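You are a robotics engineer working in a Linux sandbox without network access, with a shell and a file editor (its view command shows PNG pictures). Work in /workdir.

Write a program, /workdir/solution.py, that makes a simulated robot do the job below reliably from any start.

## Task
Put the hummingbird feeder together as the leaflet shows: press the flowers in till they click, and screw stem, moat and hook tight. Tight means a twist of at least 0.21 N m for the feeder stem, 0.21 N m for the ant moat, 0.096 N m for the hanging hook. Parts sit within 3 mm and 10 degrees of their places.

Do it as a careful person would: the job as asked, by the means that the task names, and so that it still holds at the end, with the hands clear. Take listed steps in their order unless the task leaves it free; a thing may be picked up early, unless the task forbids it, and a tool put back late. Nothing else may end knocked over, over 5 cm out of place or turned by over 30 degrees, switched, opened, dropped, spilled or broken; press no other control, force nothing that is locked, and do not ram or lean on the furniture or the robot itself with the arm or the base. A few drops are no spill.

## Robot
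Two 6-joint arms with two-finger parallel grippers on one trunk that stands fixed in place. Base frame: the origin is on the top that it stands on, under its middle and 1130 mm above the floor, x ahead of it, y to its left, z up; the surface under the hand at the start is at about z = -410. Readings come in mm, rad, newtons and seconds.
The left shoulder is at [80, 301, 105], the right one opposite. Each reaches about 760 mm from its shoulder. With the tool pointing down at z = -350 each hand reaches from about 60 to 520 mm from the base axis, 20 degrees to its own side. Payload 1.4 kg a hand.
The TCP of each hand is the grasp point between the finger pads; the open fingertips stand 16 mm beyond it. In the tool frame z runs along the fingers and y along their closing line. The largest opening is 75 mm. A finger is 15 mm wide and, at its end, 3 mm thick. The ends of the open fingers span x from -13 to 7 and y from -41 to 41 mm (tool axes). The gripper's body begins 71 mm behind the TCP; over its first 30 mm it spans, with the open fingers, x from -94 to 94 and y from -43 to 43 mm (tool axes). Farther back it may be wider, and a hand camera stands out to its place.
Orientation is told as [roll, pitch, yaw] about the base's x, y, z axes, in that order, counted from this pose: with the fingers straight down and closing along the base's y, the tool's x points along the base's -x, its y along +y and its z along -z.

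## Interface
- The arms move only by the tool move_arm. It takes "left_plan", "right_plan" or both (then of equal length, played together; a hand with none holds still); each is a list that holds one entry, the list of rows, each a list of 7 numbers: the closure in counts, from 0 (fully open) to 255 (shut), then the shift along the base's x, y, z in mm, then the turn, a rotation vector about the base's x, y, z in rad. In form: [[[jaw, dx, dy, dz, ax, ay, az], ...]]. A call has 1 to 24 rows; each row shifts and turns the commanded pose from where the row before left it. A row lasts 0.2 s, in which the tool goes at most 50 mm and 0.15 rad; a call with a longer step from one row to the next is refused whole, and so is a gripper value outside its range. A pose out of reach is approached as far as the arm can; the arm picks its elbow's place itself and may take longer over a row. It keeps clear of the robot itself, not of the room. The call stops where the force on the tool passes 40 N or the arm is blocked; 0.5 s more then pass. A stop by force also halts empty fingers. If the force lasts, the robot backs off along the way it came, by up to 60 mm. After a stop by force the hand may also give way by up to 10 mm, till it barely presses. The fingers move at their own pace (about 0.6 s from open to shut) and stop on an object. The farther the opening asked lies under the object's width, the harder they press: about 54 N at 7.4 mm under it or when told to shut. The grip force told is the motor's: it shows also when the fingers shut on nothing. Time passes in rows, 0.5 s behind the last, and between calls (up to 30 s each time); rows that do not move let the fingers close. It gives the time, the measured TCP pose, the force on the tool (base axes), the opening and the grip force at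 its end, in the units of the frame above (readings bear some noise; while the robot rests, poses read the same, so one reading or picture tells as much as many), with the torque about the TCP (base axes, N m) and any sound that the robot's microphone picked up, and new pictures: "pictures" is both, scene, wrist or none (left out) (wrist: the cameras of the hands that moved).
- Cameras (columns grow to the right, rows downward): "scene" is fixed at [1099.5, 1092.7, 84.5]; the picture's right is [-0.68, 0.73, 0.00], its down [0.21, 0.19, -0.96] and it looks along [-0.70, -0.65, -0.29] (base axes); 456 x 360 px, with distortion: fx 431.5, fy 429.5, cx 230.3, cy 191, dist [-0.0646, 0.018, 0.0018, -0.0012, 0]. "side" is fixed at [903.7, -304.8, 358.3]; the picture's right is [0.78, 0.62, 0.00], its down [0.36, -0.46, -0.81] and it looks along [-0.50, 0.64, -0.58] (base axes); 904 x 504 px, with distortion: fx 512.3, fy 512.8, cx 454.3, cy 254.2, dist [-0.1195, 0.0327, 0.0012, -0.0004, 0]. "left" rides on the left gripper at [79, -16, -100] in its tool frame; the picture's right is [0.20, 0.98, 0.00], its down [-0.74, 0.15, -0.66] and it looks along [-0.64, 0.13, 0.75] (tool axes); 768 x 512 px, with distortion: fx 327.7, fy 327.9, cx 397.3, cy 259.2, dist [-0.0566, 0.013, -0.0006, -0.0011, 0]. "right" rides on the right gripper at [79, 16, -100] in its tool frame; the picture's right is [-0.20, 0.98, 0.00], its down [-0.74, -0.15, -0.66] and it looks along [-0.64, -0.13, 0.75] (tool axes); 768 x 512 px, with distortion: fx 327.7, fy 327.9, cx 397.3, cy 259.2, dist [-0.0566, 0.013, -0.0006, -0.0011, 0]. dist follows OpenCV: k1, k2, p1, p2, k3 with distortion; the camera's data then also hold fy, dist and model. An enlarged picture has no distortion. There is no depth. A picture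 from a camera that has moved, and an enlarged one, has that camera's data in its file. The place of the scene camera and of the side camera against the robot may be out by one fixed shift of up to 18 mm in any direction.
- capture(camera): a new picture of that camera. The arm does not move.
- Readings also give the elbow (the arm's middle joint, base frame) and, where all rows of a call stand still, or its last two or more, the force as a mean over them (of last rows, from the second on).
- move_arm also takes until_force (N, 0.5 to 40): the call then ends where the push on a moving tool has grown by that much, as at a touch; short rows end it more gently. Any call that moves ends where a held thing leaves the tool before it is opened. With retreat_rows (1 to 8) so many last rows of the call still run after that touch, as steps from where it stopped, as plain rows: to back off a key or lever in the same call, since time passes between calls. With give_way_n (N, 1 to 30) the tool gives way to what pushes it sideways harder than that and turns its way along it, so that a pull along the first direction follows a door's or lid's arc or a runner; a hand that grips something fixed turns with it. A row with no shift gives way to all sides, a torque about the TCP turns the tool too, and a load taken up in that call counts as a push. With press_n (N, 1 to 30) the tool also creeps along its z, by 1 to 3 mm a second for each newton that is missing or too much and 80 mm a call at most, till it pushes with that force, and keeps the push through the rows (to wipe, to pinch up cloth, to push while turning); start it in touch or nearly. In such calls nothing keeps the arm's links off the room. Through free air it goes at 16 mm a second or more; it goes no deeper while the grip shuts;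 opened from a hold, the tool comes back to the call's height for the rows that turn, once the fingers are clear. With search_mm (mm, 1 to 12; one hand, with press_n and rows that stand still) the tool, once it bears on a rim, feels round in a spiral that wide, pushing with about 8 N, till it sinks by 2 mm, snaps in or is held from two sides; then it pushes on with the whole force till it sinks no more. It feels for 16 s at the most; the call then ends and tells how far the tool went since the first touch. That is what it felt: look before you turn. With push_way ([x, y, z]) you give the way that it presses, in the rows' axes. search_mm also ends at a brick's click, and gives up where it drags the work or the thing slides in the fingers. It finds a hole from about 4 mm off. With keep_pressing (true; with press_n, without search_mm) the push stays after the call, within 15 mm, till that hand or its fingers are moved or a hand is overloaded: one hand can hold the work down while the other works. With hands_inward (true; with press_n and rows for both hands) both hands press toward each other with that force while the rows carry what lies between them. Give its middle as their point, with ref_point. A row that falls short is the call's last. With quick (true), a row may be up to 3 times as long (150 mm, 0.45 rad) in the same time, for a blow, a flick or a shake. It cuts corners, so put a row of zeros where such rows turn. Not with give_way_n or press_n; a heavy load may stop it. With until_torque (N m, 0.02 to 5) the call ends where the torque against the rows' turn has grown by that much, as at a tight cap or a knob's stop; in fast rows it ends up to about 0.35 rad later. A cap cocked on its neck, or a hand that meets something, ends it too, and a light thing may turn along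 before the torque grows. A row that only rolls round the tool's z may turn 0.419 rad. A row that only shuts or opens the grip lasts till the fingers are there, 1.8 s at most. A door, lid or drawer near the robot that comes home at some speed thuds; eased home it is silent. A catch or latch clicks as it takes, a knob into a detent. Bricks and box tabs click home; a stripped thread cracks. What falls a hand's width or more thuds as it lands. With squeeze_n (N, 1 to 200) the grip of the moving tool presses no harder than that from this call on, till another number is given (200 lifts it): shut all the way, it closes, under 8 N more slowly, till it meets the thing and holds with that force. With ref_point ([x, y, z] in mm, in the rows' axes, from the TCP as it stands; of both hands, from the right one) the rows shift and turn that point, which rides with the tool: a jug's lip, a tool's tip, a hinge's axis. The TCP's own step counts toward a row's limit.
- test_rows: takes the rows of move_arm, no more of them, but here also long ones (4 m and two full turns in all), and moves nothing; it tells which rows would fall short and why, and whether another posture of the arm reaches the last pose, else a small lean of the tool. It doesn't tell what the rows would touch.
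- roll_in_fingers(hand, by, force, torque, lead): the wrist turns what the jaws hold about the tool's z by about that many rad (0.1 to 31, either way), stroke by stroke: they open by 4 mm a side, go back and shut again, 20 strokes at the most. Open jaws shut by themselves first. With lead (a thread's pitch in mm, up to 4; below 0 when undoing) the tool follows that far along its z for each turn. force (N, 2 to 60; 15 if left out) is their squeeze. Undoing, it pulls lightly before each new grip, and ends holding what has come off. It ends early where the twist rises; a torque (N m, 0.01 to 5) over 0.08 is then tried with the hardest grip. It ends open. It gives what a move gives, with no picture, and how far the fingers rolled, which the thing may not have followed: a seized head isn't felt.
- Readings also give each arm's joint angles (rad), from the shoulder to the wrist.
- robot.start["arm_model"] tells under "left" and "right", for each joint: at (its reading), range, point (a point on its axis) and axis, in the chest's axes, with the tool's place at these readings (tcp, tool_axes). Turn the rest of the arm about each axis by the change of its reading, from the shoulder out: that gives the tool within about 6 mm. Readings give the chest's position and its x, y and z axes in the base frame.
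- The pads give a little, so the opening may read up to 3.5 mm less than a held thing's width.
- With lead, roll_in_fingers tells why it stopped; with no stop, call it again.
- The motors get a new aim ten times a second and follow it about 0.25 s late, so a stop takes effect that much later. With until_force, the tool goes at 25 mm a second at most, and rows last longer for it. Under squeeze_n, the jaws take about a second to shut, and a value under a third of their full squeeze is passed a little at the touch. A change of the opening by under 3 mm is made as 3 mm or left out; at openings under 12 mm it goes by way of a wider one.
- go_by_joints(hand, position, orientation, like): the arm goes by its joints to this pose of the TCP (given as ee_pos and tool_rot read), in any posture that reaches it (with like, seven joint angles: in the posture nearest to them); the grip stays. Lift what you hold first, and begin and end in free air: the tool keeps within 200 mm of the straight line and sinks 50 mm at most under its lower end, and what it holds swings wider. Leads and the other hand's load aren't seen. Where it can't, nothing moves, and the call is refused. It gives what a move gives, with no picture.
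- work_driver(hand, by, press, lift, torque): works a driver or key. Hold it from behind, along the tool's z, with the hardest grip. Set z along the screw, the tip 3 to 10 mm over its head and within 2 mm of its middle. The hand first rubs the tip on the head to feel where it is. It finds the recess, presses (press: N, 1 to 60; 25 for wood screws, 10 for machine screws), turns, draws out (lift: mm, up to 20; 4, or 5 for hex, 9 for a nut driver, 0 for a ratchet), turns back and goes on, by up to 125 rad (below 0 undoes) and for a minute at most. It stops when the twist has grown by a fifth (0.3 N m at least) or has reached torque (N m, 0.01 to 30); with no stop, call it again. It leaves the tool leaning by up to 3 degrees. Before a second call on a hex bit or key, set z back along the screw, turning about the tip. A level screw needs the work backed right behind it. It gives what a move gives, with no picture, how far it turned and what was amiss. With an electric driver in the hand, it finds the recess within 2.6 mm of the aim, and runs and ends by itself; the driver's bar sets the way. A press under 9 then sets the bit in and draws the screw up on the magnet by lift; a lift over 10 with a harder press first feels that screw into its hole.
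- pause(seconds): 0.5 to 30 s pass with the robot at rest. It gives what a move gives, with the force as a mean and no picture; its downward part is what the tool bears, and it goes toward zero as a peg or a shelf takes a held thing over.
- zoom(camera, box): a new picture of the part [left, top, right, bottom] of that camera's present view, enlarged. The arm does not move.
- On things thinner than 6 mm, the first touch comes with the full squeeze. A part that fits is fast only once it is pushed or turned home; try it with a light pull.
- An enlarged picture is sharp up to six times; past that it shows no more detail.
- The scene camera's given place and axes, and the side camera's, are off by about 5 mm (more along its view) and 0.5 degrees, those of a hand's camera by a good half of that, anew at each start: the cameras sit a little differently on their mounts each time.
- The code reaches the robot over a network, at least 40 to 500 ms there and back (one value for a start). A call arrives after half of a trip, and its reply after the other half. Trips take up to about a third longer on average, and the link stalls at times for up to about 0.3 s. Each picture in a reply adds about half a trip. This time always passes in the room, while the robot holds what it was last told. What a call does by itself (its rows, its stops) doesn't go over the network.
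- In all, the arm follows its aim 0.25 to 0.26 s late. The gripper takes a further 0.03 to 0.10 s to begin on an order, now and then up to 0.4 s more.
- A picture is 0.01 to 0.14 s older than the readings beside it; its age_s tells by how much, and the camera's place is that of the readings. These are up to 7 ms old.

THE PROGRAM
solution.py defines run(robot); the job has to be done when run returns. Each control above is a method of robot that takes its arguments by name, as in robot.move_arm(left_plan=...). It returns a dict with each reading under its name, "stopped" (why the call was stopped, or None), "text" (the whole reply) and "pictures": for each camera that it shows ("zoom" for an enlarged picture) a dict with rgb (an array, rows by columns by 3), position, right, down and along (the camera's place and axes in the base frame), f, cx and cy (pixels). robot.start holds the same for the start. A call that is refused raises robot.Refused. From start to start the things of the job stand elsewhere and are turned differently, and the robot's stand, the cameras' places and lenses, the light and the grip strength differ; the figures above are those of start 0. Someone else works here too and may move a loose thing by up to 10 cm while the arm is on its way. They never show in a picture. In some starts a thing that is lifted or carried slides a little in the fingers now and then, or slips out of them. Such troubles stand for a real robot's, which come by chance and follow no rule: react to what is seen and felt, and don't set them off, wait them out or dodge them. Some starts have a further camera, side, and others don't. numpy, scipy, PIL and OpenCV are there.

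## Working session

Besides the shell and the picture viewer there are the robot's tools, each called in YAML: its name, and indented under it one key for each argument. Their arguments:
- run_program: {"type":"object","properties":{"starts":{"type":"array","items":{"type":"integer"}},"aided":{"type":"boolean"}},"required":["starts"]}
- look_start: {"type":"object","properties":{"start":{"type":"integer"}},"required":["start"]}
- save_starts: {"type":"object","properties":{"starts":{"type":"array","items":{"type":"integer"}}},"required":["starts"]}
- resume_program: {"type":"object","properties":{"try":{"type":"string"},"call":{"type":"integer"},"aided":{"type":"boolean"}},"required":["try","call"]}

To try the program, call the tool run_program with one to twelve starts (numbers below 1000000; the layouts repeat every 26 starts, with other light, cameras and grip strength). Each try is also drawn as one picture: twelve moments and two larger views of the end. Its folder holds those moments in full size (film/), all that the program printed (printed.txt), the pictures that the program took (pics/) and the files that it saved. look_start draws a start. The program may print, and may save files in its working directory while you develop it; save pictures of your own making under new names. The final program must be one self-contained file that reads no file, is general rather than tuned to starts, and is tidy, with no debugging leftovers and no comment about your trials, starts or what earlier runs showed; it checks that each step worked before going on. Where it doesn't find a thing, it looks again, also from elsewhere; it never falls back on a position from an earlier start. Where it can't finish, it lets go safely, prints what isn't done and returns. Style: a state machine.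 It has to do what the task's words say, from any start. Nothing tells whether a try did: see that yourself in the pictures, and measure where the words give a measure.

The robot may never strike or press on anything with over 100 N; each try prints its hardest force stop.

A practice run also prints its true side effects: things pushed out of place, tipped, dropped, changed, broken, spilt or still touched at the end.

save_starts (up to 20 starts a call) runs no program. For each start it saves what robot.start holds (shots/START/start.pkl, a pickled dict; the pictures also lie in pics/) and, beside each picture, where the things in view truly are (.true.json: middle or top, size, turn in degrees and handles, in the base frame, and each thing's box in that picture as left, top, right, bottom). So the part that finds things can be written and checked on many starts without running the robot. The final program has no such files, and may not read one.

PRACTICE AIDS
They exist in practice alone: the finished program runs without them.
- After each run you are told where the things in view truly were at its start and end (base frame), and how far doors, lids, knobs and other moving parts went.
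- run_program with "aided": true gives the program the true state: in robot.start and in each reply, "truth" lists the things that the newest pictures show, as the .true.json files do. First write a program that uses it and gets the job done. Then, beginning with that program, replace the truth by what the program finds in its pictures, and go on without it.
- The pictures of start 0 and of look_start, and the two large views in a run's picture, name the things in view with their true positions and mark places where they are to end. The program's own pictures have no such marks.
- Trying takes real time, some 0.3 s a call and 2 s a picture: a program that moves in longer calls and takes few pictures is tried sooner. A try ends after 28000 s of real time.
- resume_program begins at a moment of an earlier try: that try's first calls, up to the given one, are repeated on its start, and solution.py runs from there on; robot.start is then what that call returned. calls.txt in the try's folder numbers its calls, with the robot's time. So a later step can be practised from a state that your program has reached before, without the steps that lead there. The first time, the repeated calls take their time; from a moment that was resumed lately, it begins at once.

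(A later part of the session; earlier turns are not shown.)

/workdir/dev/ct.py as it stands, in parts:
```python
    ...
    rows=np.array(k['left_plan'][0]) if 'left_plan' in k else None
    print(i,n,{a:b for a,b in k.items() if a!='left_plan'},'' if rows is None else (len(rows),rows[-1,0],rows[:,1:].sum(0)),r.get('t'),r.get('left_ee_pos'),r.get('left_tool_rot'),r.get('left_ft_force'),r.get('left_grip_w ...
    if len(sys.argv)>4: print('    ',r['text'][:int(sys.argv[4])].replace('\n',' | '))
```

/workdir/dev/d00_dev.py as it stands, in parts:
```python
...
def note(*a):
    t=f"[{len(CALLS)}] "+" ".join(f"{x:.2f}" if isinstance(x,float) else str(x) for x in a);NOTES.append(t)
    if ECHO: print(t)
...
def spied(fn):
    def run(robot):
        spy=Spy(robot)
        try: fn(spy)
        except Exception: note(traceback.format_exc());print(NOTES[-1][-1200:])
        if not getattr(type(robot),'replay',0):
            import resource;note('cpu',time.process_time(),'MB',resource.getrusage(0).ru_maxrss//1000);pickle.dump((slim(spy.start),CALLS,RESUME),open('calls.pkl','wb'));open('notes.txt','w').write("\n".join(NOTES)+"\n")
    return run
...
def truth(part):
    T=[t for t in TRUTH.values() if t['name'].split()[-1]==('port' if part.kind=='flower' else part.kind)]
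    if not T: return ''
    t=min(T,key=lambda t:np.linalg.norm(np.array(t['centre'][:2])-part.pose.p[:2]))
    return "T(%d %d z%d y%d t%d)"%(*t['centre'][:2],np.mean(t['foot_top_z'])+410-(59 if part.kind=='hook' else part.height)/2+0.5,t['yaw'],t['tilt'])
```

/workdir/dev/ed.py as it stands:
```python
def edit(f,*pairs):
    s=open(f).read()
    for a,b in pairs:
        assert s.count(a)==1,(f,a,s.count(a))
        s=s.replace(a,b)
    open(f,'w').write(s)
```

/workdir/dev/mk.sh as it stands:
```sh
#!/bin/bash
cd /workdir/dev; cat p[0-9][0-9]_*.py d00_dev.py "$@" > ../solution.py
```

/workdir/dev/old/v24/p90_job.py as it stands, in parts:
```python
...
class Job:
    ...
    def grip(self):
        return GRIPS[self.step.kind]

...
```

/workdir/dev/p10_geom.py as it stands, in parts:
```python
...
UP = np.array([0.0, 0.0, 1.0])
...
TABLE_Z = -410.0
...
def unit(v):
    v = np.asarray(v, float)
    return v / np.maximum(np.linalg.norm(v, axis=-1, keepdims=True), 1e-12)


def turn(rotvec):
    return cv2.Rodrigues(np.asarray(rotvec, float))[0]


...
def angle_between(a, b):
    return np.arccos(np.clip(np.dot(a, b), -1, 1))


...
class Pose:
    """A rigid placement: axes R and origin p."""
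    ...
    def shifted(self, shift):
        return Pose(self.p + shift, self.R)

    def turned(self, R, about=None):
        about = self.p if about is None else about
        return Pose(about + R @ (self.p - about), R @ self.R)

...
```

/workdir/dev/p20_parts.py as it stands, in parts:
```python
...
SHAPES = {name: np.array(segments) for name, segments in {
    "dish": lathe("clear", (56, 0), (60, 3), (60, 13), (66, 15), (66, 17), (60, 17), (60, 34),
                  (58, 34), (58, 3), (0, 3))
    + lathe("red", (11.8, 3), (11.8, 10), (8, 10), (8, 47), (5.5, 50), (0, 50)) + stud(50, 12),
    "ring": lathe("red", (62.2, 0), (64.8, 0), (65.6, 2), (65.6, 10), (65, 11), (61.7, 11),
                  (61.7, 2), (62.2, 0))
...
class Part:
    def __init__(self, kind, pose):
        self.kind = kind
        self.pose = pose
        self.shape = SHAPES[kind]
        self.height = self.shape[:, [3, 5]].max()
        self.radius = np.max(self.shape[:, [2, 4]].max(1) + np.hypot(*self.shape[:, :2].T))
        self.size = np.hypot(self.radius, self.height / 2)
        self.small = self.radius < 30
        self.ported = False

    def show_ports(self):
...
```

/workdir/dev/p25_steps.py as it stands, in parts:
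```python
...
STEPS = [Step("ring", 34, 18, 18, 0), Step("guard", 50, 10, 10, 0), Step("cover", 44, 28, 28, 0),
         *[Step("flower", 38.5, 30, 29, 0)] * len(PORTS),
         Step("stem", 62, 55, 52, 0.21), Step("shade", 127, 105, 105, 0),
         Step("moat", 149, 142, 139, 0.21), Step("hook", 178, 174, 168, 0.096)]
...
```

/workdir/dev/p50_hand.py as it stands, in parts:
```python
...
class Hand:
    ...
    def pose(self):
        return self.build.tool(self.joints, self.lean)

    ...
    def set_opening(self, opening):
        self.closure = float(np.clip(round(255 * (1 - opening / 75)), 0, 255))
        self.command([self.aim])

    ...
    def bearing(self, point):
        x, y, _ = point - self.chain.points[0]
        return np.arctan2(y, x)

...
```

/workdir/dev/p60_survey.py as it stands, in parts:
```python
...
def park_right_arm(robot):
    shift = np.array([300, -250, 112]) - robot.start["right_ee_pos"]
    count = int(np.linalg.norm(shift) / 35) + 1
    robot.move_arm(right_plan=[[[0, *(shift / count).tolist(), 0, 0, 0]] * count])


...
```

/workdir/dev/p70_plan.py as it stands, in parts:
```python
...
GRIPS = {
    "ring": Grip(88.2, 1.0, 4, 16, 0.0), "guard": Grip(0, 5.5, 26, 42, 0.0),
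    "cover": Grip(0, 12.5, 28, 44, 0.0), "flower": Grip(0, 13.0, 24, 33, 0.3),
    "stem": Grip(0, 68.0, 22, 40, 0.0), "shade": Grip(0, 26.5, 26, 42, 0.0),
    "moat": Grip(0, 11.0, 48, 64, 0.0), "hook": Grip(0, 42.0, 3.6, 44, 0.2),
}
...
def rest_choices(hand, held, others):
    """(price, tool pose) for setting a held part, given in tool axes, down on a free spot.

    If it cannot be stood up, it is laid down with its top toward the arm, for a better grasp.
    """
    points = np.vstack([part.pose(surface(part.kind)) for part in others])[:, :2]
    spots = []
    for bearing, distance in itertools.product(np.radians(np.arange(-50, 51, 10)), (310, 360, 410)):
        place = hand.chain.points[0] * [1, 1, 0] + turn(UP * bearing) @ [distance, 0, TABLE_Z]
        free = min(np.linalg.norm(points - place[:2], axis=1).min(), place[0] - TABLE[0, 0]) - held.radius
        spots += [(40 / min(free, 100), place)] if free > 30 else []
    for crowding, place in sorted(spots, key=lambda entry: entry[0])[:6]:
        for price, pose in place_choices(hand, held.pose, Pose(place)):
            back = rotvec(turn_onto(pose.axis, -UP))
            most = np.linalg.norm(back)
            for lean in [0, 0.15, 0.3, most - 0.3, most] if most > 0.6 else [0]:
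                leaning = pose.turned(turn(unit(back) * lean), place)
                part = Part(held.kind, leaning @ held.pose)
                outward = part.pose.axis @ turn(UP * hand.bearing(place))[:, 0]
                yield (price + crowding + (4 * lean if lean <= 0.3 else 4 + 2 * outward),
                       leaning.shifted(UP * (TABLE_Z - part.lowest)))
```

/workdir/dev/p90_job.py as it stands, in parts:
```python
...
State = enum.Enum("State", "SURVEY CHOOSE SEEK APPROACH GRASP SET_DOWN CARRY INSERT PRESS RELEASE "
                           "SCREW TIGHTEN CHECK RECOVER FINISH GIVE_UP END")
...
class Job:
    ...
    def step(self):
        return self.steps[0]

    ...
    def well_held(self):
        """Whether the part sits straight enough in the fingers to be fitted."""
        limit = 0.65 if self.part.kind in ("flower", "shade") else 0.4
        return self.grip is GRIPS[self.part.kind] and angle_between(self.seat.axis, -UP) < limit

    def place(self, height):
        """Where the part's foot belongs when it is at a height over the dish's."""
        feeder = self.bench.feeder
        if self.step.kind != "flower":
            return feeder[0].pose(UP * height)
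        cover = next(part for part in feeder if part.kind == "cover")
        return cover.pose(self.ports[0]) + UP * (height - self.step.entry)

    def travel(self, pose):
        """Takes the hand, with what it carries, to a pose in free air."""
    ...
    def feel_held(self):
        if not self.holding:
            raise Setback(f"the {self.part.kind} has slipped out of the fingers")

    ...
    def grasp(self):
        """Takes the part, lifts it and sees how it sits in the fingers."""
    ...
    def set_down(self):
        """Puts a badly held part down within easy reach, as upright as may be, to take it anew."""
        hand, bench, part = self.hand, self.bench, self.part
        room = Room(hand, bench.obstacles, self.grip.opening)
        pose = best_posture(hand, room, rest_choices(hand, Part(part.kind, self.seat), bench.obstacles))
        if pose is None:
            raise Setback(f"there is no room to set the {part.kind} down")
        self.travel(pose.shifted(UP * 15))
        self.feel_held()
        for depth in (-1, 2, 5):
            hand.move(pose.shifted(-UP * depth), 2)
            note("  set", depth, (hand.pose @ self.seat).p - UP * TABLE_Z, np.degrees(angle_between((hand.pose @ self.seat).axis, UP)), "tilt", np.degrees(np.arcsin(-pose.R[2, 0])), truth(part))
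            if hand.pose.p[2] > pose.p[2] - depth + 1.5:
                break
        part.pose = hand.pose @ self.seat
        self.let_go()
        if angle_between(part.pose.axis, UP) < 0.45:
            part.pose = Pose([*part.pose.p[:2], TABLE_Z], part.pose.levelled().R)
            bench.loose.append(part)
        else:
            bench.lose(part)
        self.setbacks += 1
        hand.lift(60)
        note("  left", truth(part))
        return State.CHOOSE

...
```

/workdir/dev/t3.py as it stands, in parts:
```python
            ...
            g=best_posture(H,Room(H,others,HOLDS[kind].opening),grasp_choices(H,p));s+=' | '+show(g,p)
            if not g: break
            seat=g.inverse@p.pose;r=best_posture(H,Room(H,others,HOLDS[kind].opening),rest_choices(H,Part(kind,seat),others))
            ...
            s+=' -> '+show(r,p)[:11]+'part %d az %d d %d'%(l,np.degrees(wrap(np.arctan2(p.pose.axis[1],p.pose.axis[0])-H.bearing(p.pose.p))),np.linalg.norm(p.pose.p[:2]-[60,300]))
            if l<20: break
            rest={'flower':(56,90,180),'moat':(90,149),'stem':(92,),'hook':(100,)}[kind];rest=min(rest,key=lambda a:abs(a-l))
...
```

```bash
cd /workdir/dev; python - <<'E'
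from ed import edit
edit('p70_plan.py',('''            for lean in [0, 0.15, 0.3, most - 0.3, most] if most > 0.6 else [0]:
                leaning = pose.turned(turn(unit(back) * lean), place)
                part = Part(held.kind, leaning @ held.pose)
                outward = part.pose.axis @ turn(UP * hand.bearing(place))[:, 0]
                yield (price + crowding + (4 * lean if lean <= 0.3 else 4 + 2 * outward),
                       leaning.shifted(UP * (TABLE_Z - part.lowest)))
''','''            laid = [lean for lean in most - np.array([0, 0.3, 0.6]) if lean > 0.6]
            for lean in laid if laid and held.kind == "flower" else [0, 0.12, 0.24, *laid]:
                leaning = pose.turned(turn(unit(back) * lean), place)
                part = Part(held.kind, leaning @ held.pose)
                x, y, _ = part.pose.axis @ turn(UP * hand.bearing(place))
                awkward = 3 + lean + 2 * abs(np.arctan2(abs(y), x) - 2.2) if lean in laid else 6 * lean
                yield price + crowding + awkward, leaning.shifted(UP * (TABLE_Z - part.lowest))
'''),
("    If it cannot be stood up, it is laid down with its top toward the arm, for a better grasp.","    What cannot be stood up is laid down with its top toward the arm, for a better grasp."),
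("spots += [(40 / min(free, 100), place)] if free > 30 else []","spots += [(60 / min(free, 150), place)] if free > 30 else []"))
edit('p90_job.py',('''        limit = 0.65 if self.part.kind in ("flower", "shade") else 0.4
        return self.grip is GRIPS[self.part.kind] and angle_between(self.seat.axis, -UP) < limit
''','''        kind = self.part.kind
        return angle_between(self.seat.axis, -UP) < (0.65 if kind in ("flower", "shade") else 0.4) \\
            and (kind == "flower" or self.grip is GRIPS[kind])
'''))
edit('t3.py',("if not g: break","if not g or kind=='flower' and angle_between(g.axis,-p.pose.axis)<0.65: break"))
E
python t3.py
cat > dx.py <<'E'
class Dropper(Job):
    def __init__(s,robot):
        super().__init__(robot);K=[x.kind for x in STEPS]
        s.steps=[STEPS[K.index(k)] for k in 'cover flower flower flower stem moat hook'.split()];s.dropped={7}
        s.rng=np.random.default_rng(int(robot.start['right_ee_pos'][0]*10)+int(abs(robot.start['left_ee_pos'][1])*10))
    def carry(s):
        hand=s.hand
        if len(s.steps) not in s.dropped:
            s.dropped.add(len(s.steps));share=s.rng.choice([0,0.3,0.6,1.0]) if s.step.kind=='flower' else s.rng.choice([0,0.3])
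            p=hand.pose;q=s.place(0)-p.p;q[2]=25 if share else 5
            s.travel(p.shifted(q*[share,share,1]));note('DROP',s.step.kind,share)
            hand.set_opening(s.grip.opening);hand.set_opening(0);s.feel_held()
        if s.step.kind in ('cover','flower'): return super().carry()
        note('RECOVERED',s.step.kind,s.setbacks,truth(s.part));s.set_down();s.steps.pop(0);s.setbacks=0
        return State.CHOOSE
    def give_up(s):
        super().give_up();note('FAILED',s.step.kind,s.complaint);s.steps.pop(0);s.setbacks=0;s.turned=None
        return State.CHOOSE
SETBACKS=9
run=spied(lambda robot:Dropper(robot).run())
E
./mk.sh dx.py; cat nt.sh replay.py
```

```text
stem 92 0  | y  +0 t+14 lean107 -> y +98 t+34 part 72 az 104 d 410 | y -83 t+45 lean 47 -> y+103 t-47 part 0 az -72 d 360 1.5s
stem 92 60  | y +54 t+10 lean102 -> y +99 t+34 part 67 az 104 d 410 | y -83 t+45 lean 46 -> y+103 t-47 part 0 az -74 d 360 1.4s
stem 92 120  | y -67 t+45 lean 47 -> y+103 t-47 part 0 az -137 d 360 0.4s
stem 92 180  | y  +0 t+25 lean 67 -> y -64 t-17 part 49 az 120 d 410 | y -67 t+35 lean 57 -> y+104 t-50 part 6 az -74 d 360 2.1s
hook 100 0  | y  +0 t+20 lean119 -> y+104 t+34 part 85 az 104 d 410 | y -76 t+45 lean 55 -> y -59 t-17 part 37 az 120 d 360 | y -61 t+39 lean 59 -> y -59 t-17 part 42 az 120 d 360 | y -61 t+39 lean 60 -> y -59 t-17 part 42 az 120 d 360 5.3s
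hook 100 60  | y +59 t+25 lean125 -> y+104 t+34 part 90 az 105 d 410 | y -76 t+45 lean 54 -> y -59 t-17 part 37 az 120 d 360 | y -61 t+39 lean 60 -> y -59 t-17 part 42 az 119 d 360 | y -61 t+39 lean 59 -> y -59 t-17 part 42 az 120 d 360 5.2s
hook 100 120  | y -61 t+45 lean 55 -> y +59 t-17 part 37 az -120 d 360 | y +61 t+45 lean 55 -> y -59 t-17 part 37 az 120 d 360 | y -61 t+39 lean 60 -> y -59 t-17 part 42 az 120 d 360 | y -61 t+39 lean 59 -> y -59 t-17 part 42 az 120 d 360 4.8s
hook 100 180  | y  +0 t+29 lean 70 -> y -60 t-17 part 52 az 120 d 360 | y -61 t+39 lean 60 -> y -59 t-17 part 42 az 120 d 360 | y -61 t+39 lean 59 -> y -59 t-17 part 42 az 120 d 360 | y -61 t+39 lean 60 -> y -59 t-17 part 42 az 120 d 360 5.3s
flower 180 0  | y -36 t+39 lean140 -> y -61 t-17 part 122 az 120 d 360 | y -63 t+35 lean 55 -> y -60 t-17 part 37 az 120 d 360 | y -62 t+39 lean 16 0.5s
flower 90 0  | y  +0 t+14 lean105 -> y+103 t+34 part 70 az 104 d 410 | y -77 t+45 lean 11 0.2s
flower 90 60  | y +58 t+14 lean105 -> y+103 t+34 part 70 az 104 d 410 | y -77 t+45 lean 11 0.3s
flower 90 120  | y -62 t+45 lean 45 -> y +61 t +0 part 45 az -120 d 410 | y +62 t+45 lean 11 0.1s
flower 90 180  | y -11 t+45 lean 46 -> y +41 t +0 part 46 az -123 d 410 | y +58 t+45 lean 10 0.1s
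flower 56 0  | y  +0 t+14 lean 71 -> y+104 t+34 part 36 az 104 d 410 | y -77 t+45 lean 10 0.2s
flower 56 60  | y-109 t +0 lean 56 -> y +65 t-16 part 38 az -126 d 360 | y +56 t+39 lean 15 0.3s
flower 56 120  | y -62 t+45 lean 10 0.0s
flower 56 180  | y -11 t+45 lean 14 0.1s
moat 149 0  | y  +0 t+45 lean166 -> y -60 t-17 part 148 az 119 d 360 | y -62 t+45 lean104 -> y -61 t-17 part 86 az 120 d 360 | y -63 t+39 lean 50 -> y-104 t-36 part 13 az 75 d 360 4.3s
moat 149 60  | y +48 t+45 lean164 -> y +73 t-15 part 147 az -128 d 360 | y +53 t+45 lean104 -> y -61 t-17 part 86 az 120 d 360 | y -63 t+39 lean 50 -> y-104 t-36 part 13 az 75 d 360 4.4s
moat 149 120  | y -49 t+45 lean104 -> y -54 t-17 part 87 az 121 d 360 | y -61 t+39 lean 50 -> y-104 t-36 part 13 az 74 d 360 2.7s
moat 149 180  | y  +0 t+45 lean104 -> y -61 t-17 part 86 az 120 d 360 | y -63 t+39 lean 49 -> y-104 t-36 part 13 az 75 d 360 2.6s
moat 90 0  | y  +0 t+29 lean119 -> y+103 t+34 part 85 az 104 d 410 | y -78 t+50 lean 39 -> y+103 t-39 part 0 az 106 d 360 1.9s
moat 90 60  | y +47 t+35 lean124 -> y +84 t+33 part 89 az 97 d 410 | y -86 t+50 lean 40 -> y+103 t-40 part 0 az 148 d 360 2.1s
moat 90 120  | y -62 t+39 lean 50 -> y-104 t-36 part 13 az 75 d 360 1.2s
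moat 90 180  | y  +0 t+50 lean 40 -> y+103 t-40 part 0 az -77 d 360 0.4s
flower 90 0  | y  +0 t -5 lean 85 -> y+104 t+34 part 50 az 104 d 410 | y -77 t+45 lean 10 0.1s
flower 90 60  | y +57 t-14 lean 75 -> y+104 t+34 part 40 az 104 d 410 | y -77 t+45 lean 10 0.1s
flower 90 120  | y -63 t+45 lean 45 -> y -61 t +0 part 45 az 120 d 410 | y -62 t+45 lean 10 0.1s
flower 90 180  | y  +0 t+29 lean 59 -> y -60 t-17 part 42 az 119 d 360 | y -62 t+39 lean 15 0.2s
#!/bin/bash
# nt.sh RUN_START : notes, squeezed
n=$(printf %03d ${1%_*}); sed -e 's/  */ /g' -e 's/\[ /[/g' -e 's/ \]/]/g' -e 's/ \[\]//g' /workdir/runs/${n}_start${1#*_}/notes.txt | cut -c1-${2:-230}
"""python replay.py RUN : runs ../solution.py against the recorded replies"""
from tl import *
import sys
_G={};exec('import cv2,numpy as np\n'+open('/workdir/dev/d00_dev.py').read(),_G);fat=_G['fatten'];load_calls=_G['load_calls']
class End(BaseException): pass
class Rep:
    replay=1
    class Refused(Exception): pass
    def __init__(s,n,stop=None):
        st,s.calls=load_calls(rundir(n));s.start=fat(st);s.i=0;s.stop=stop
    def __getattr__(s,name):
        def call(**k):
            if s.i>=len(s.calls) or s.i==s.stop: raise End('end')
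            n,kk,r=s.calls[s.i];s.i+=1
            if n!=name or kk.get('pictures')!=k.get('pictures'): raise End(f'diverged at {s.i}: {n} vs {name}')
            return fat(r)
        return call
if __name__=='__main__':
    G={};exec(open(sys.argv[2] if len(sys.argv)>2 else '/workdir/solution.py').read(),G);G['ECHO']=True
    try: G['run'](Rep(sys.argv[1]))
    except End as e: print(e)
```

```bash
cd /workdir/dev; python - <<'E'
from ed import edit
edit('p70_plan.py',('''            for lean in laid if laid and held.kind == "flower" else [0, 0.12, 0.24, *laid]:
''','''            stood = [] if laid and held.kind == "flower" else np.linspace(0, 0.7 * held.tipping, 4)
            for lean in [*stood, *laid]:
'''),
("if lean > 0.6]","if lean > held.tipping + 0.25]"),
("awkward = 3 + lean + 2 * abs(np.arctan2(abs(y), x) - 2.2) if lean in laid else 6 * lean",
 "awkward = 5 + lean + 2 * abs(np.arctan2(abs(y), x) - 2.2) if lean in laid else 3 * lean / held.tipping"))
edit('p20_parts.py',('''        self.small = self.radius < 30
''','''        self.small = self.radius < 30
        self.tipping = np.arctan2(self.shape[self.shape[:, 3] < 1, 2].max(), 0.35 * self.height)
'''))
edit('p90_job.py',("if angle_between(part.pose.axis, UP) < 0.45:","if angle_between(part.pose.axis, UP) < part.tipping:"))
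edit('t3.py',("if l<20: break","if l<np.degrees(p.tipping): break"))
E
python t3.py; python -c "
from rp import *
print({k:round(np.degrees(Part(k,Pose()).tipping)) for k in SHAPES})"
```

```text
stem 92 0  | y  +0 t+14 lean107 -> y +98 t+34 part 72 az 104 d 410 | y -83 t+45 lean 47 -> y+103 t-47 part 0 az -72 d 360 2.1s
stem 92 60  | y +54 t+10 lean102 -> y +99 t+34 part 67 az 104 d 410 | y -83 t+45 lean 46 -> y+103 t-47 part 0 az -74 d 360 1.9s
stem 92 120  | y -67 t+45 lean 47 -> y+103 t-47 part 0 az -137 d 360 0.4s
stem 92 180  | y  +0 t+25 lean 67 -> y+105 t-52 part 14 az -74 d 360 1.7s
hook 100 0  | y  +0 t+20 lean119 -> y+104 t+34 part 85 az 104 d 410 | y -76 t+45 lean 55 -> y-104 t-33 part 21 az 75 d 360 3.0s
hook 100 60  | y +59 t+25 lean125 -> y+104 t+34 part 90 az 105 d 410 | y -76 t+45 lean 54 -> y-104 t-33 part 21 az 75 d 360 3.0s
hook 100 120  | y -61 t+45 lean 55 -> y-104 t-33 part 21 az 75 d 360 1.2s
hook 100 180  | y  +0 t+29 lean 70 -> y+104 t-37 part 32 az -74 d 360 1.6s
flower 180 0  | y -36 t+39 lean140 -> y -61 t-17 part 122 az 120 d 360 | y -63 t+35 lean 55 -> y -61 t +0 part 55 az 120 d 410 | y -62 t+45 lean 10 0.4s
flower 90 0  | y  +0 t+14 lean105 -> y+103 t+34 part 70 az 104 d 410 | y -77 t+45 lean 11 0.2s
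flower 90 60  | y +58 t+14 lean105 -> y+103 t+34 part 70 az 104 d 410 | y -77 t+45 lean 11 0.2s
flower 90 120  | y -62 t+45 lean 45 -> y +61 t +0 part 45 az -120 d 410 | y +62 t+45 lean 11 0.1s
flower 90 180  | y -11 t+45 lean 46 -> y +41 t +0 part 46 az -123 d 410 | y +58 t+45 lean 10 0.1s
flower 56 0  | y  +0 t+14 lean 71 -> y+103 t+17 part 53 az 104 d 410 | y -77 t+45 lean 10 0.2s
flower 56 60  | y-109 t +0 lean 56 -> y +66 t +0 part 56 az -126 d 410 | y +56 t+45 lean 10 0.3s
flower 56 120  | y -62 t+45 lean 10 0.0s
flower 56 180  | y -11 t+45 lean 14 0.1s
moat 149 0  | y  +0 t+45 lean166 -> y -60 t-17 part 148 az 119 d 360 | y -62 t+45 lean104 -> y -61 t-17 part 86 az 120 d 360 | y -63 t+39 lean 50 -> y-104 t-36 part 13 az 75 d 360 4.5s
moat 149 60  | y +48 t+45 lean164 -> y +73 t-15 part 147 az -128 d 360 | y +53 t+45 lean104 -> y -61 t-17 part 86 az 120 d 360 | y -63 t+39 lean 50 -> y-104 t-36 part 13 az 75 d 360 4.5s
moat 149 120  | y -49 t+45 lean104 -> y -54 t-17 part 87 az 121 d 360 | y -61 t+39 lean 50 -> y-104 t-36 part 13 az 75 d 360 2.6s
moat 149 180  | y  +0 t+45 lean104 -> y -61 t-17 part 86 az 120 d 360 | y -63 t+39 lean 49 -> y-104 t-36 part 13 az 75 d 360 2.5s
moat 90 0  | y  +0 t+29 lean119 -> y+103 t+34 part 85 az 104 d 410 | y -78 t+50 lean 39 -> y+103 t-39 part 0 az 106 d 360 2.0s
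moat 90 60  | y +47 t+35 lean124 -> y +84 t+33 part 89 az 97 d 410 | y -86 t+50 lean 40 -> y+103 t-40 part 0 az 148 d 360 2.2s
moat 90 120  | y -62 t+39 lean 50 -> y-104 t-36 part 13 az 75 d 360 0.8s
moat 90 180  | y  +0 t+50 lean 40 -> y+103 t-40 part 0 az -77 d 360 0.4s
flower 90 0  | y  +0 t -5 lean 85 -> y+104 t+34 part 50 az 104 d 410 | y -77 t+45 lean 10 0.1s
flower 90 60  | y +57 t-14 lean 75 -> y+103 t+17 part 57 az 104 d 410 | y -77 t+45 lean 11 0.1s
flower 90 120  | y -63 t+45 lean 45 -> y -61 t +0 part 45 az 120 d 410 | y -62 t+45 lean 10 0.1s
flower 90 180  | y  +0 t+29 lean 59 -> y -60 t-17 part 42 az 119 d 360 | y -62 t+39 lean 15 0.2s
{'dish': 69, 'ring': 88, 'guard': 84, 'cover': 82, 'flower': 28, 'stem': 20, 'shade': 80, 'moat': 57, 'hook': 46, 'socket': 80, 'whole hook': 25}
```

```bash
cd /workdir/dev; ./mk.sh dx.py; timeout 500 python replay.py 23_14 2>&1 | tail -30 | cut -c1-200
```

```text
[1] == SURVEY None
[46] survey [1, 2, 3, 4, 3, 3, 2, 3, 4, 3, 6, 5, 6, 3, 2] 12 2.19
[46] survey [1, 2, 3, 4, 3, 4, 3, 2, 3, 2, 6, 5, 6, 3, 2] 12 1.16
[46] bench [('dish', 'T(343 363 z0 y76 t0)'), ('ring', 'T(275 43 z0 y83 t0)'), ('guard', 'T(474 121 z0 y91 t0)'), ('cover', 'T(293 535 z0 y94 t0)'), ('shade', 'T(365 710 z0 y80 t0)'), ('moat', 'T(439 
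[46] == CHOOSE None
[46] == APPROACH cover
[49]   down [-57.87 452.23   3.01] [0. 0. 0. 0. 0. 0.] [-0.9  1.  -1.  -1.  -1.  -0.9]
diverged at 50: move_arm vs capture
```

run_program:
  starts: [1,3,6,8,12,17,20,22]
  aided: true

```text
start 1: the program ran to its end; ended at 1274 s after 703 calls; force stops 0; side effects: feeder stem on the floor; picture: runs/025_start1/film.png
truly, at the start (base frame, mm): nectar dish middle [331.0, 313.0, -379.0], turned 88.0 degrees; perch ring middle [312.0, 88.0, -404.0], turned 92.0 degrees; insect guard middle [488.0, 125.0, -402.0], turned 91.0 degrees; feeder cover middle [284.0, 517.0, -398.0], turned 99.0 degrees; sun shade middle [460.0, 689.0, -393.0], turned 77.0 degrees; flower port middle [450.0, 458.0, -394.0], turned 99.0 degrees; flower port middle [444.0, 494.0, -394.0], turned 99.0 degrees; flower port middle [438.0, 529.0, -394.0], turned 99.0 degrees; flower port middle [410.0, 452.0, -394.0], turned 99.0 degrees; flower port middle [404.0, 487.0, -394.0], turned 99.0 degrees; flower port middle [398.0, 523.0, -394.0], turned 99.0 degrees; feeder stem middle [551.0, 284.0, -361.0], turned 57.0 degrees; ant moat middle [452.0, 2.0, -390.0], turned 75.0 degrees; hanging hook middle [516.0, 375.0, -381.0], turned 86.0 degrees
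truly, at the end (base frame, mm): nectar dish middle [329.0, 314.0, -379.0], turned 88.0 degrees; perch ring middle [312.0, 88.0, -404.0], turned 92.0 degrees; insect guard middle [488.0, 125.0, -402.0], turned 91.0 degrees; feeder cover middle [328.0, 314.0, -370.0], turned 56.0 degrees; sun shade middle [460.0, 689.0, -393.0], turned 77.0 degrees; flower port middle [351.0, 347.0, -370.0], turned 111.0 degrees; flower port middle [368.0, 311.0, -370.0], turned 16.0 degrees; flower port middle [436.0, 580.0, -399.0], turned -122.0 degrees; flower port middle [346.0, 278.0, -370.0], turned 54.0 degrees; flower port middle [357.0, 435.0, -399.0], turned 127.0 degrees; flower port middle [396.0, 393.0, -398.0], turned 104.0 degrees; feeder stem middle [385.0, 197.0, -1118.0], turned 120.0 degrees; ant moat middle [321.0, 623.0, -390.0], turned 164.0 degrees; hanging hook middle [492.0, 421.0, -403.0], turned 11.0 degrees; leaflet middle [91.0, 304.0, -277.0], turned 89.0 degrees
The feeder is put together.

start 3: the program ran to its end; ended at 1137 s after 595 calls; force stops 0; side effects: none; picture: runs/025_start3/film.png
truly, at the start (base frame, mm): nectar dish middle [312.0, 325.0, -379.0], turned 83.0 degrees; perch ring middle [289.0, 49.0, -404.0], turned 119.0 degrees; insect guard middle [494.0, 123.0, -402.0], turned 101.0 degrees; feeder cover middle [291.0, 537.0, -398.0], turned 81.0 degrees; sun shade middle [365.0, 737.0, -393.0], turned 113.0 degrees; flower port middle [477.0, 484.0, -394.0], turned 95.0 degrees; flower port middle [474.0, 520.0, -394.0], turned 95.0 degrees; flower port middle [471.0, 556.0, -394.0], turned 95.0 degrees; flower port middle [438.0, 480.0, -394.0], turned 95.0 degrees; flower port middle [434.0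, 516.0, -394.0], turned 95.0 degrees; flower port middle [431.0, 552.0, -394.0], turned 95.0 degrees; feeder stem middle [430.0, 266.0, -361.0], turned 57.0 degrees; ant moat middle [512.0, 7.0, -390.0], turned 89.0 degrees; hanging hook middle [454.0, 343.0, -381.0], turned 85.0 degrees
truly, at the end (base frame, mm): nectar dish middle [310.0, 325.0, -379.0], turned 83.0 degrees; perch ring middle [289.0, 49.0, -404.0], turned 119.0 degrees; insect guard middle [494.0, 123.0, -402.0], turned 101.0 degrees; feeder cover middle [310.0, 325.0, -370.0], turned 46.0 degrees; sun shade middle [365.0, 737.0, -393.0], turned 113.0 degrees; flower port middle [299.0, 363.0, -370.0], turned 80.0 degrees; flower port middle [338.0, 353.0, -370.0], turned 28.0 degrees; flower port middle [437.0, 363.0, -398.0], turned 114.0 degrees; flower port middle [349.0, 315.0, -370.0], turned 57.0 degrees; flower port middle [371.0, 477.0, -399.0], turned 149.0 degrees; flower port middle [359.0, 455.0, -399.0], turned -23.0 degrees; feeder stem middle [301.0, 499.0, -361.0], turned 102.0 degrees; ant moat middle [413.0, 235.0, -390.0], turned 137.0 degrees; hanging hook middle [403.0, 335.0, -381.0], turned 8.0 degrees; leaflet middle [62.0, 406.0, -277.0], turned 86.0 degrees
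The feeder is put together.

start 6: the program ran to its end; ended at 1812 s after 942 calls; force stops 6, the hardest at 43 N; side effects: none; picture: runs/025_start6/film.png
truly, at the start (base frame, mm): nectar dish middle [369.0, 357.0, -379.0], turned 74.0 degrees; perch ring middle [262.0, 116.0, -404.0], turned 85.0 degrees; insect guard middle [505.0, 161.0, -402.0], turned 84.0 degrees; feeder cover middle [286.0, 524.0, -398.0], turned 93.0 degrees; sun shade middle [452.0, 697.0, -393.0], turned 93.0 degrees; flower port middle [498.0, 496.0, -394.0], turned 108.0 degrees; flower port middle [487.0, 530.0, -394.0], turned 108.0 degrees; flower port middle [475.0, 564.0, -394.0], turned 108.0 degrees; flower port middle [460.0, 484.0, -394.0], turned 108.0 degrees; flower port middle [449.0, 518.0, -394.0], turned 108.0 degrees; flower port middle [437.0, 552.0, -394.0], turned 108.0 degrees; feeder stem middle [531.0, 256.0, -361.0], turned 64.0 degrees; ant moat middle [422.0, 16.0, -390.0], turned 110.0 degrees; hanging hook middle [549.0, 351.0, -381.0], turned 72.0 degrees
truly, at the end (base frame, mm): nectar dish middle [345.0, 355.0, -379.0], turned 71.0 degrees; perch ring middle [262.0, 116.0, -404.0], turned 85.0 degrees; insect guard middle [505.0, 161.0, -402.0], turned 84.0 degrees; feeder cover middle [314.0, 599.0, -386.0], turned 91.0 degrees; sun shade middle [452.0, 697.0, -393.0], turned 93.0 degrees; flower port middle [405.0, 222.0, -399.0], turned -147.0 degrees; flower port middle [282.0, 494.0, -401.0], turned 125.0 degrees; flower port middle [331.0, 624.0, -395.0], turned 110.0 degrees; flower port middle [349.0, 579.0, -387.0], turned 140.0 degrees; flower port middle [348.0, 619.0, -379.0], turned 168.0 degrees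; flower port middle [347.0, 233.0, -399.0], turned 153.0 degrees; feeder stem middle [477.0, 284.0, -361.0], turned 64.0 degrees; ant moat middle [461.0, -8.0, -386.0], turned 41.0 degrees; hanging hook middle [437.0, 341.0, -403.0], turned -70.0 degrees
The feeder is put together.

start 8: the program ran to its end; ended at 1400 s after 653 calls; force stops 0; side effects: none; picture: runs/025_start8/film.png
truly, at the start (base frame, mm): nectar dish middle [319.0, 309.0, -379.0], turned 76.0 degrees; perch ring middle [292.0, 60.0, -404.0], turned 93.0 degrees; insect guard middle [497.0, 131.0, -402.0], turned 101.0 degrees; feeder cover middle [295.0, 526.0, -398.0], turned 94.0 degrees; sun shade middle [332.0, 706.0, -393.0], turned 63.0 degrees; flower port middle [442.0, 463.0, -394.0], turned 58.0 degrees; flower port middle [461.0, 493.0, -394.0], turned 58.0 degrees; flower port middle [480.0, 524.0, -394.0], turned 58.0 degrees; flower port middle [408.0, 484.0, -394.0], turned 58.0 degrees; flower port middle [427.0, 514.0, -394.0], turned 58.0 degrees; flower port middle [446.0, 545.0, -394.0], turned 58.0 degrees; feeder stem middle [538.0, 317.0, -361.0], turned 99.0 degrees; ant moat middle [455.0, -2.0, -390.0], turned 72.0 degrees; hanging hook middle [442.0, 300.0, -381.0], turned 106.0 degrees
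truly, at the end (base frame, mm): nectar dish middle [318.0, 310.0, -379.0], turned 77.0 degrees; perch ring middle [292.0, 60.0, -404.0], turned 93.0 degrees; insect guard middle [497.0, 131.0, -402.0], turned 101.0 degrees; feeder cover middle [317.0, 310.0, -370.0], turned 52.0 degrees; sun shade middle [332.0, 706.0, -393.0], turned 63.0 degrees; flower port middle [332.0, 273.0, -370.0], turned -19.0 degrees; flower port middle [357.0, 305.0, -370.0], turned 16.0 degrees; flower port middle [437.0, 464.0, -386.0], turned 58.0 degrees; flower port middle [328.0, 476.0, -399.0], turned 130.0 degrees; flower port middle [406.0, 500.0, -388.0], turned 66.0 degrees; flower port middle [342.0, 342.0, -370.0], turned 40.0 degrees; feeder stem middle [304.0, 497.0, -361.0], turned 138.0 degrees; ant moat middle [304.0, 579.0, -390.0], turned 158.0 degrees; hanging hook middle [396.0, 292.0, -381.0], turned 25.0 degrees; leaflet middle [73.0, 341.0, -277.0], turned 91.0 degrees
The feeder is put together.

start 12: the program ran to its end; ended at 2476 s after 1090 calls; force stops 0; side effects: none; picture: runs/025_start12/film.png
truly, at the start (base frame, mm): nectar dish middle [315.0, 332.0, -379.0], turned 92.0 degrees; perch ring middle [289.0, 139.0, -404.0], turned 95.0 degrees; insect guard middle [479.0, 132.0, -402.0], turned 74.0 degrees; feeder cover middle [305.0, 503.0, -398.0], turned 83.0 degrees; sun shade middle [372.0, 689.0, -393.0], turned 107.0 degrees; flower port middle [456.0, 454.0, -394.0], turned 59.0 degrees; flower port middle [474.0, 485.0, -394.0], turned 59.0 degrees; flower port middle [493.0, 516.0, -394.0], turned 59.0 degrees; flower port middle [422.0, 475.0, -394.0], turned 59.0 degrees; flower port middle [440.0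, 506.0, -394.0], turned 59.0 degrees; flower port middle [459.0, 537.0, -394.0], turned 59.0 degrees; feeder stem middle [535.0, 285.0, -361.0], turned 91.0 degrees; ant moat middle [499.0, -13.0, -390.0], turned 59.0 degrees; hanging hook middle [424.0, 309.0, -381.0], turned 70.0 degrees
truly, at the end (base frame, mm): nectar dish middle [315.0, 333.0, -379.0], turned 92.0 degrees; perch ring middle [289.0, 139.0, -404.0], turned 95.0 degrees; insect guard middle [479.0, 132.0, -402.0], turned 74.0 degrees; feeder cover middle [314.0, 333.0, -370.0], turned 52.0 degrees; sun shade middle [372.0, 689.0, -393.0], turned 107.0 degrees; flower port middle [354.0, 327.0, -370.0], turned 21.0 degrees; flower port middle [328.0, 417.0, -399.0], turned 166.0 degrees; flower port middle [299.0, 370.0, -370.0], turned 27.0 degrees; flower port middle [421.0, 473.0, -394.0], turned 67.0 degrees; flower port middle [436.0, 503.0, -394.0], turned 49.0 degrees; flower port middle [339.0, 364.0, -370.0], turned 27.0 degrees; feeder stem middle [268.0, 479.0, -398.0], turned -61.0 degrees; ant moat middle [324.0, 535.0, -390.0], turned 135.0 degrees; hanging hook middle [449.0, 337.0, -403.0], turned 16.0 degrees; leaflet middle [32.0, 417.0, -277.0], turned 96.0 degrees
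The feeder is put together.

start 17: the program ran to its end; ended at 1373 s after 712 calls; force stops 5, the hardest at 43 N; side effects: feeder flower4 on the floor; picture: runs/025_start17/film.png
truly, at the start (base frame, mm): nectar dish middle [314.0, 346.0, -379.0], turned 71.0 degrees; perch ring middle [289.0, 121.0, -404.0], turned 65.0 degrees; insect guard middle [514.0, 146.0, -402.0], turned 96.0 degrees; feeder cover middle [311.0, 517.0, -398.0], turned 91.0 degrees; sun shade middle [312.0, 734.0, -393.0], turned 68.0 degrees; flower port middle [456.0, 505.0, -394.0], turned 77.0 degrees; flower port middle [464.0, 540.0, -394.0], turned 77.0 degrees; flower port middle [472.0, 575.0, -394.0], turned 77.0 degrees; flower port middle [417.0, 514.0, -394.0], turned 77.0 degrees; flower port middle [425.0, 549.0, -394.0], turned 77.0 degrees; flower port middle [433.0, 584.0, -394.0], turned 77.0 degrees; feeder stem middle [472.0, 257.0, -361.0], turned 92.0 degrees; ant moat middle [455.0, 13.0, -390.0], turned 77.0 degrees; hanging hook middle [442.0, 360.0, -381.0], turned 109.0 degrees
truly, at the end (base frame, mm): nectar dish middle [315.0, 347.0, -379.0], turned 72.0 degrees; perch ring middle [287.0, 119.0, -404.0], turned 65.0 degrees; insect guard middle [514.0, 146.0, -402.0], turned 96.0 degrees; feeder cover middle [316.0, 347.0, -370.0], turned 74.0 degrees; sun shade middle [312.0, 734.0, -393.0], turned 68.0 degrees; flower port middle [403.0, 428.0, -399.0], turned 75.0 degrees; flower port middle [355.0, 357.0, -370.0], turned 78.0 degrees; flower port middle [327.0, 386.0, -370.0], turned 86.0 degrees; flower port middle [998.0, -2581.0, -1118.0], turned -83.0 degrees; flower port middle [368.0, 549.0, -399.0],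 turned -133.0 degrees; flower port middle [344.0, 319.0, -370.0], turned 86.0 degrees; feeder stem middle [419.0, 242.0, -361.0], turned -135.0 degrees; ant moat middle [286.0, 74.0, -386.0], turned -27.0 degrees; hanging hook middle [400.0, 345.0, -403.0], turned 126.0 degrees
The feeder is put together.

start 20: the program ran to its end; ended at 27656 s after 11367 calls; force stops 0; side effects: none; picture: runs/025_start20/film.png
truly, at the start (base frame, mm): nectar dish middle [341.0, 322.0, -379.0], turned 109.0 degrees; perch ring middle [300.0, 115.0, -404.0], turned 99.0 degrees; insect guard middle [497.0, 116.0, -402.0], turned 63.0 degrees; feeder cover middle [272.0, 513.0, -398.0], turned 99.0 degrees; sun shade middle [331.0, 739.0, -393.0], turned 85.0 degrees; flower port middle [461.0, 473.0, -394.0], turned 116.0 degrees; flower port middle [446.0, 506.0, -394.0], turned 116.0 degrees; flower port middle [430.0, 538.0, -394.0], turned 116.0 degrees; flower port middle [425.0, 456.0, -394.0], turned 116.0 degrees; flower port middle [410.0, 489.0, -394.0], turned 116.0 degrees; flower port middle [394.0, 521.0, -394.0], turned 116.0 degrees; feeder stem middle [518.0, 322.0, -361.0], turned 90.0 degrees; ant moat middle [462.0, -16.0, -390.0], turned 114.0 degrees; hanging hook middle [467.0, 371.0, -381.0], turned 66.0 degrees
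truly, at the end (base frame, mm): nectar dish middle [343.0, 324.0, -379.0], turned 109.0 degrees; perch ring middle [300.0, 115.0, -404.0], turned 99.0 degrees; insect guard middle [497.0, 116.0, -402.0], turned 63.0 degrees; feeder cover middle [342.0, 324.0, -370.0], turned 58.0 degrees; sun shade middle [331.0, 739.0, -393.0], turned 85.0 degrees; flower port middle [335.0, 353.0, -360.0], turned -174.0 degrees; flower port middle [382.0, 323.0, -370.0], turned 53.0 degrees; flower port middle [363.0, 358.0, -370.0], turned 114.0 degrees; flower port middle [361.0, 289.0, -370.0], turned 56.0 degrees; flower port middle [401.0, 490.0, -392.0], turned 112.0 degrees; flower port middle [394.0, 435.0, -401.0], turned 152.0 degrees; feeder stem middle [301.0, 440.0, -398.0], turned 2.0 degrees; ant moat middle [294.0, 579.0, -390.0], turned 110.0 degrees; hanging hook middle [420.0, 351.0, -381.0], turned 89.0 degrees; leaflet middle [64.0, 328.0, -277.0], turned 93.0 degrees
The feeder is put together.

start 22: the program ran to its end; ended at 2166 s after 859 calls; force stops 0; side effects: feeder flower5 on the floor; picture: runs/025_start22/film.png
truly, at the start (base frame, mm): nectar dish middle [382.0, 335.0, -379.0], turned 107.0 degrees; perch ring middle [311.0, 39.0, -404.0], turned 89.0 degrees; insect guard middle [483.0, 153.0, -402.0], turned 98.0 degrees; feeder cover middle [288.0, 533.0, -398.0], turned 84.0 degrees; sun shade middle [310.0, 727.0, -393.0], turned 126.0 degrees; flower port middle [517.0, 469.0, -394.0], turned 102.0 degrees; flower port middle [510.0, 505.0, -394.0], turned 102.0 degrees; flower port middle [502.0, 540.0, -394.0], turned 102.0 degrees; flower port middle [478.0, 461.0, -394.0], turned 102.0 degrees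; flower port middle [470.0, 496.0, -394.0], turned 102.0 degrees; flower port middle [463.0, 532.0, -394.0], turned 102.0 degrees; feeder stem middle [549.0, 366.0, -361.0], turned 60.0 degrees; ant moat middle [459.0, 16.0, -390.0], turned 112.0 degrees; hanging hook middle [498.0, 306.0, -381.0], turned 120.0 degrees
truly, at the end (base frame, mm): nectar dish middle [380.0, 333.0, -379.0], turned 107.0 degrees; perch ring middle [311.0, 39.0, -404.0], turned 89.0 degrees; insect guard middle [484.0, 153.0, -402.0], turned 98.0 degrees; feeder cover middle [380.0, 333.0, -370.0], turned 46.0 degrees; sun shade middle [310.0, 727.0, -393.0], turned 126.0 degrees; flower port middle [369.0, 371.0, -370.0], turned 103.0 degrees; flower port middle [408.0, 361.0, -370.0], turned 101.0 degrees; flower port middle [466.0, 493.0, -394.0], turned 92.0 degrees; flower port middle [419.0, 323.0, -370.0], turned 94.0 degrees; flower port middle [477.0, 1065.0, -1119.0], turned 176.0 degrees; flower port middle [463.0, 419.0, -399.0], turned -115.0 degrees; feeder stem middle [342.0, 531.0, -361.0], turned 92.0 degrees; ant moat middle [358.0, 195.0, -390.0], turned 113.0 degrees; hanging hook middle [297.0, 469.0, -403.0], turned 73.0 degrees; leaflet middle [70.0, 367.0, -277.0], turned 88.0 degrees
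The feeder is put together.
```

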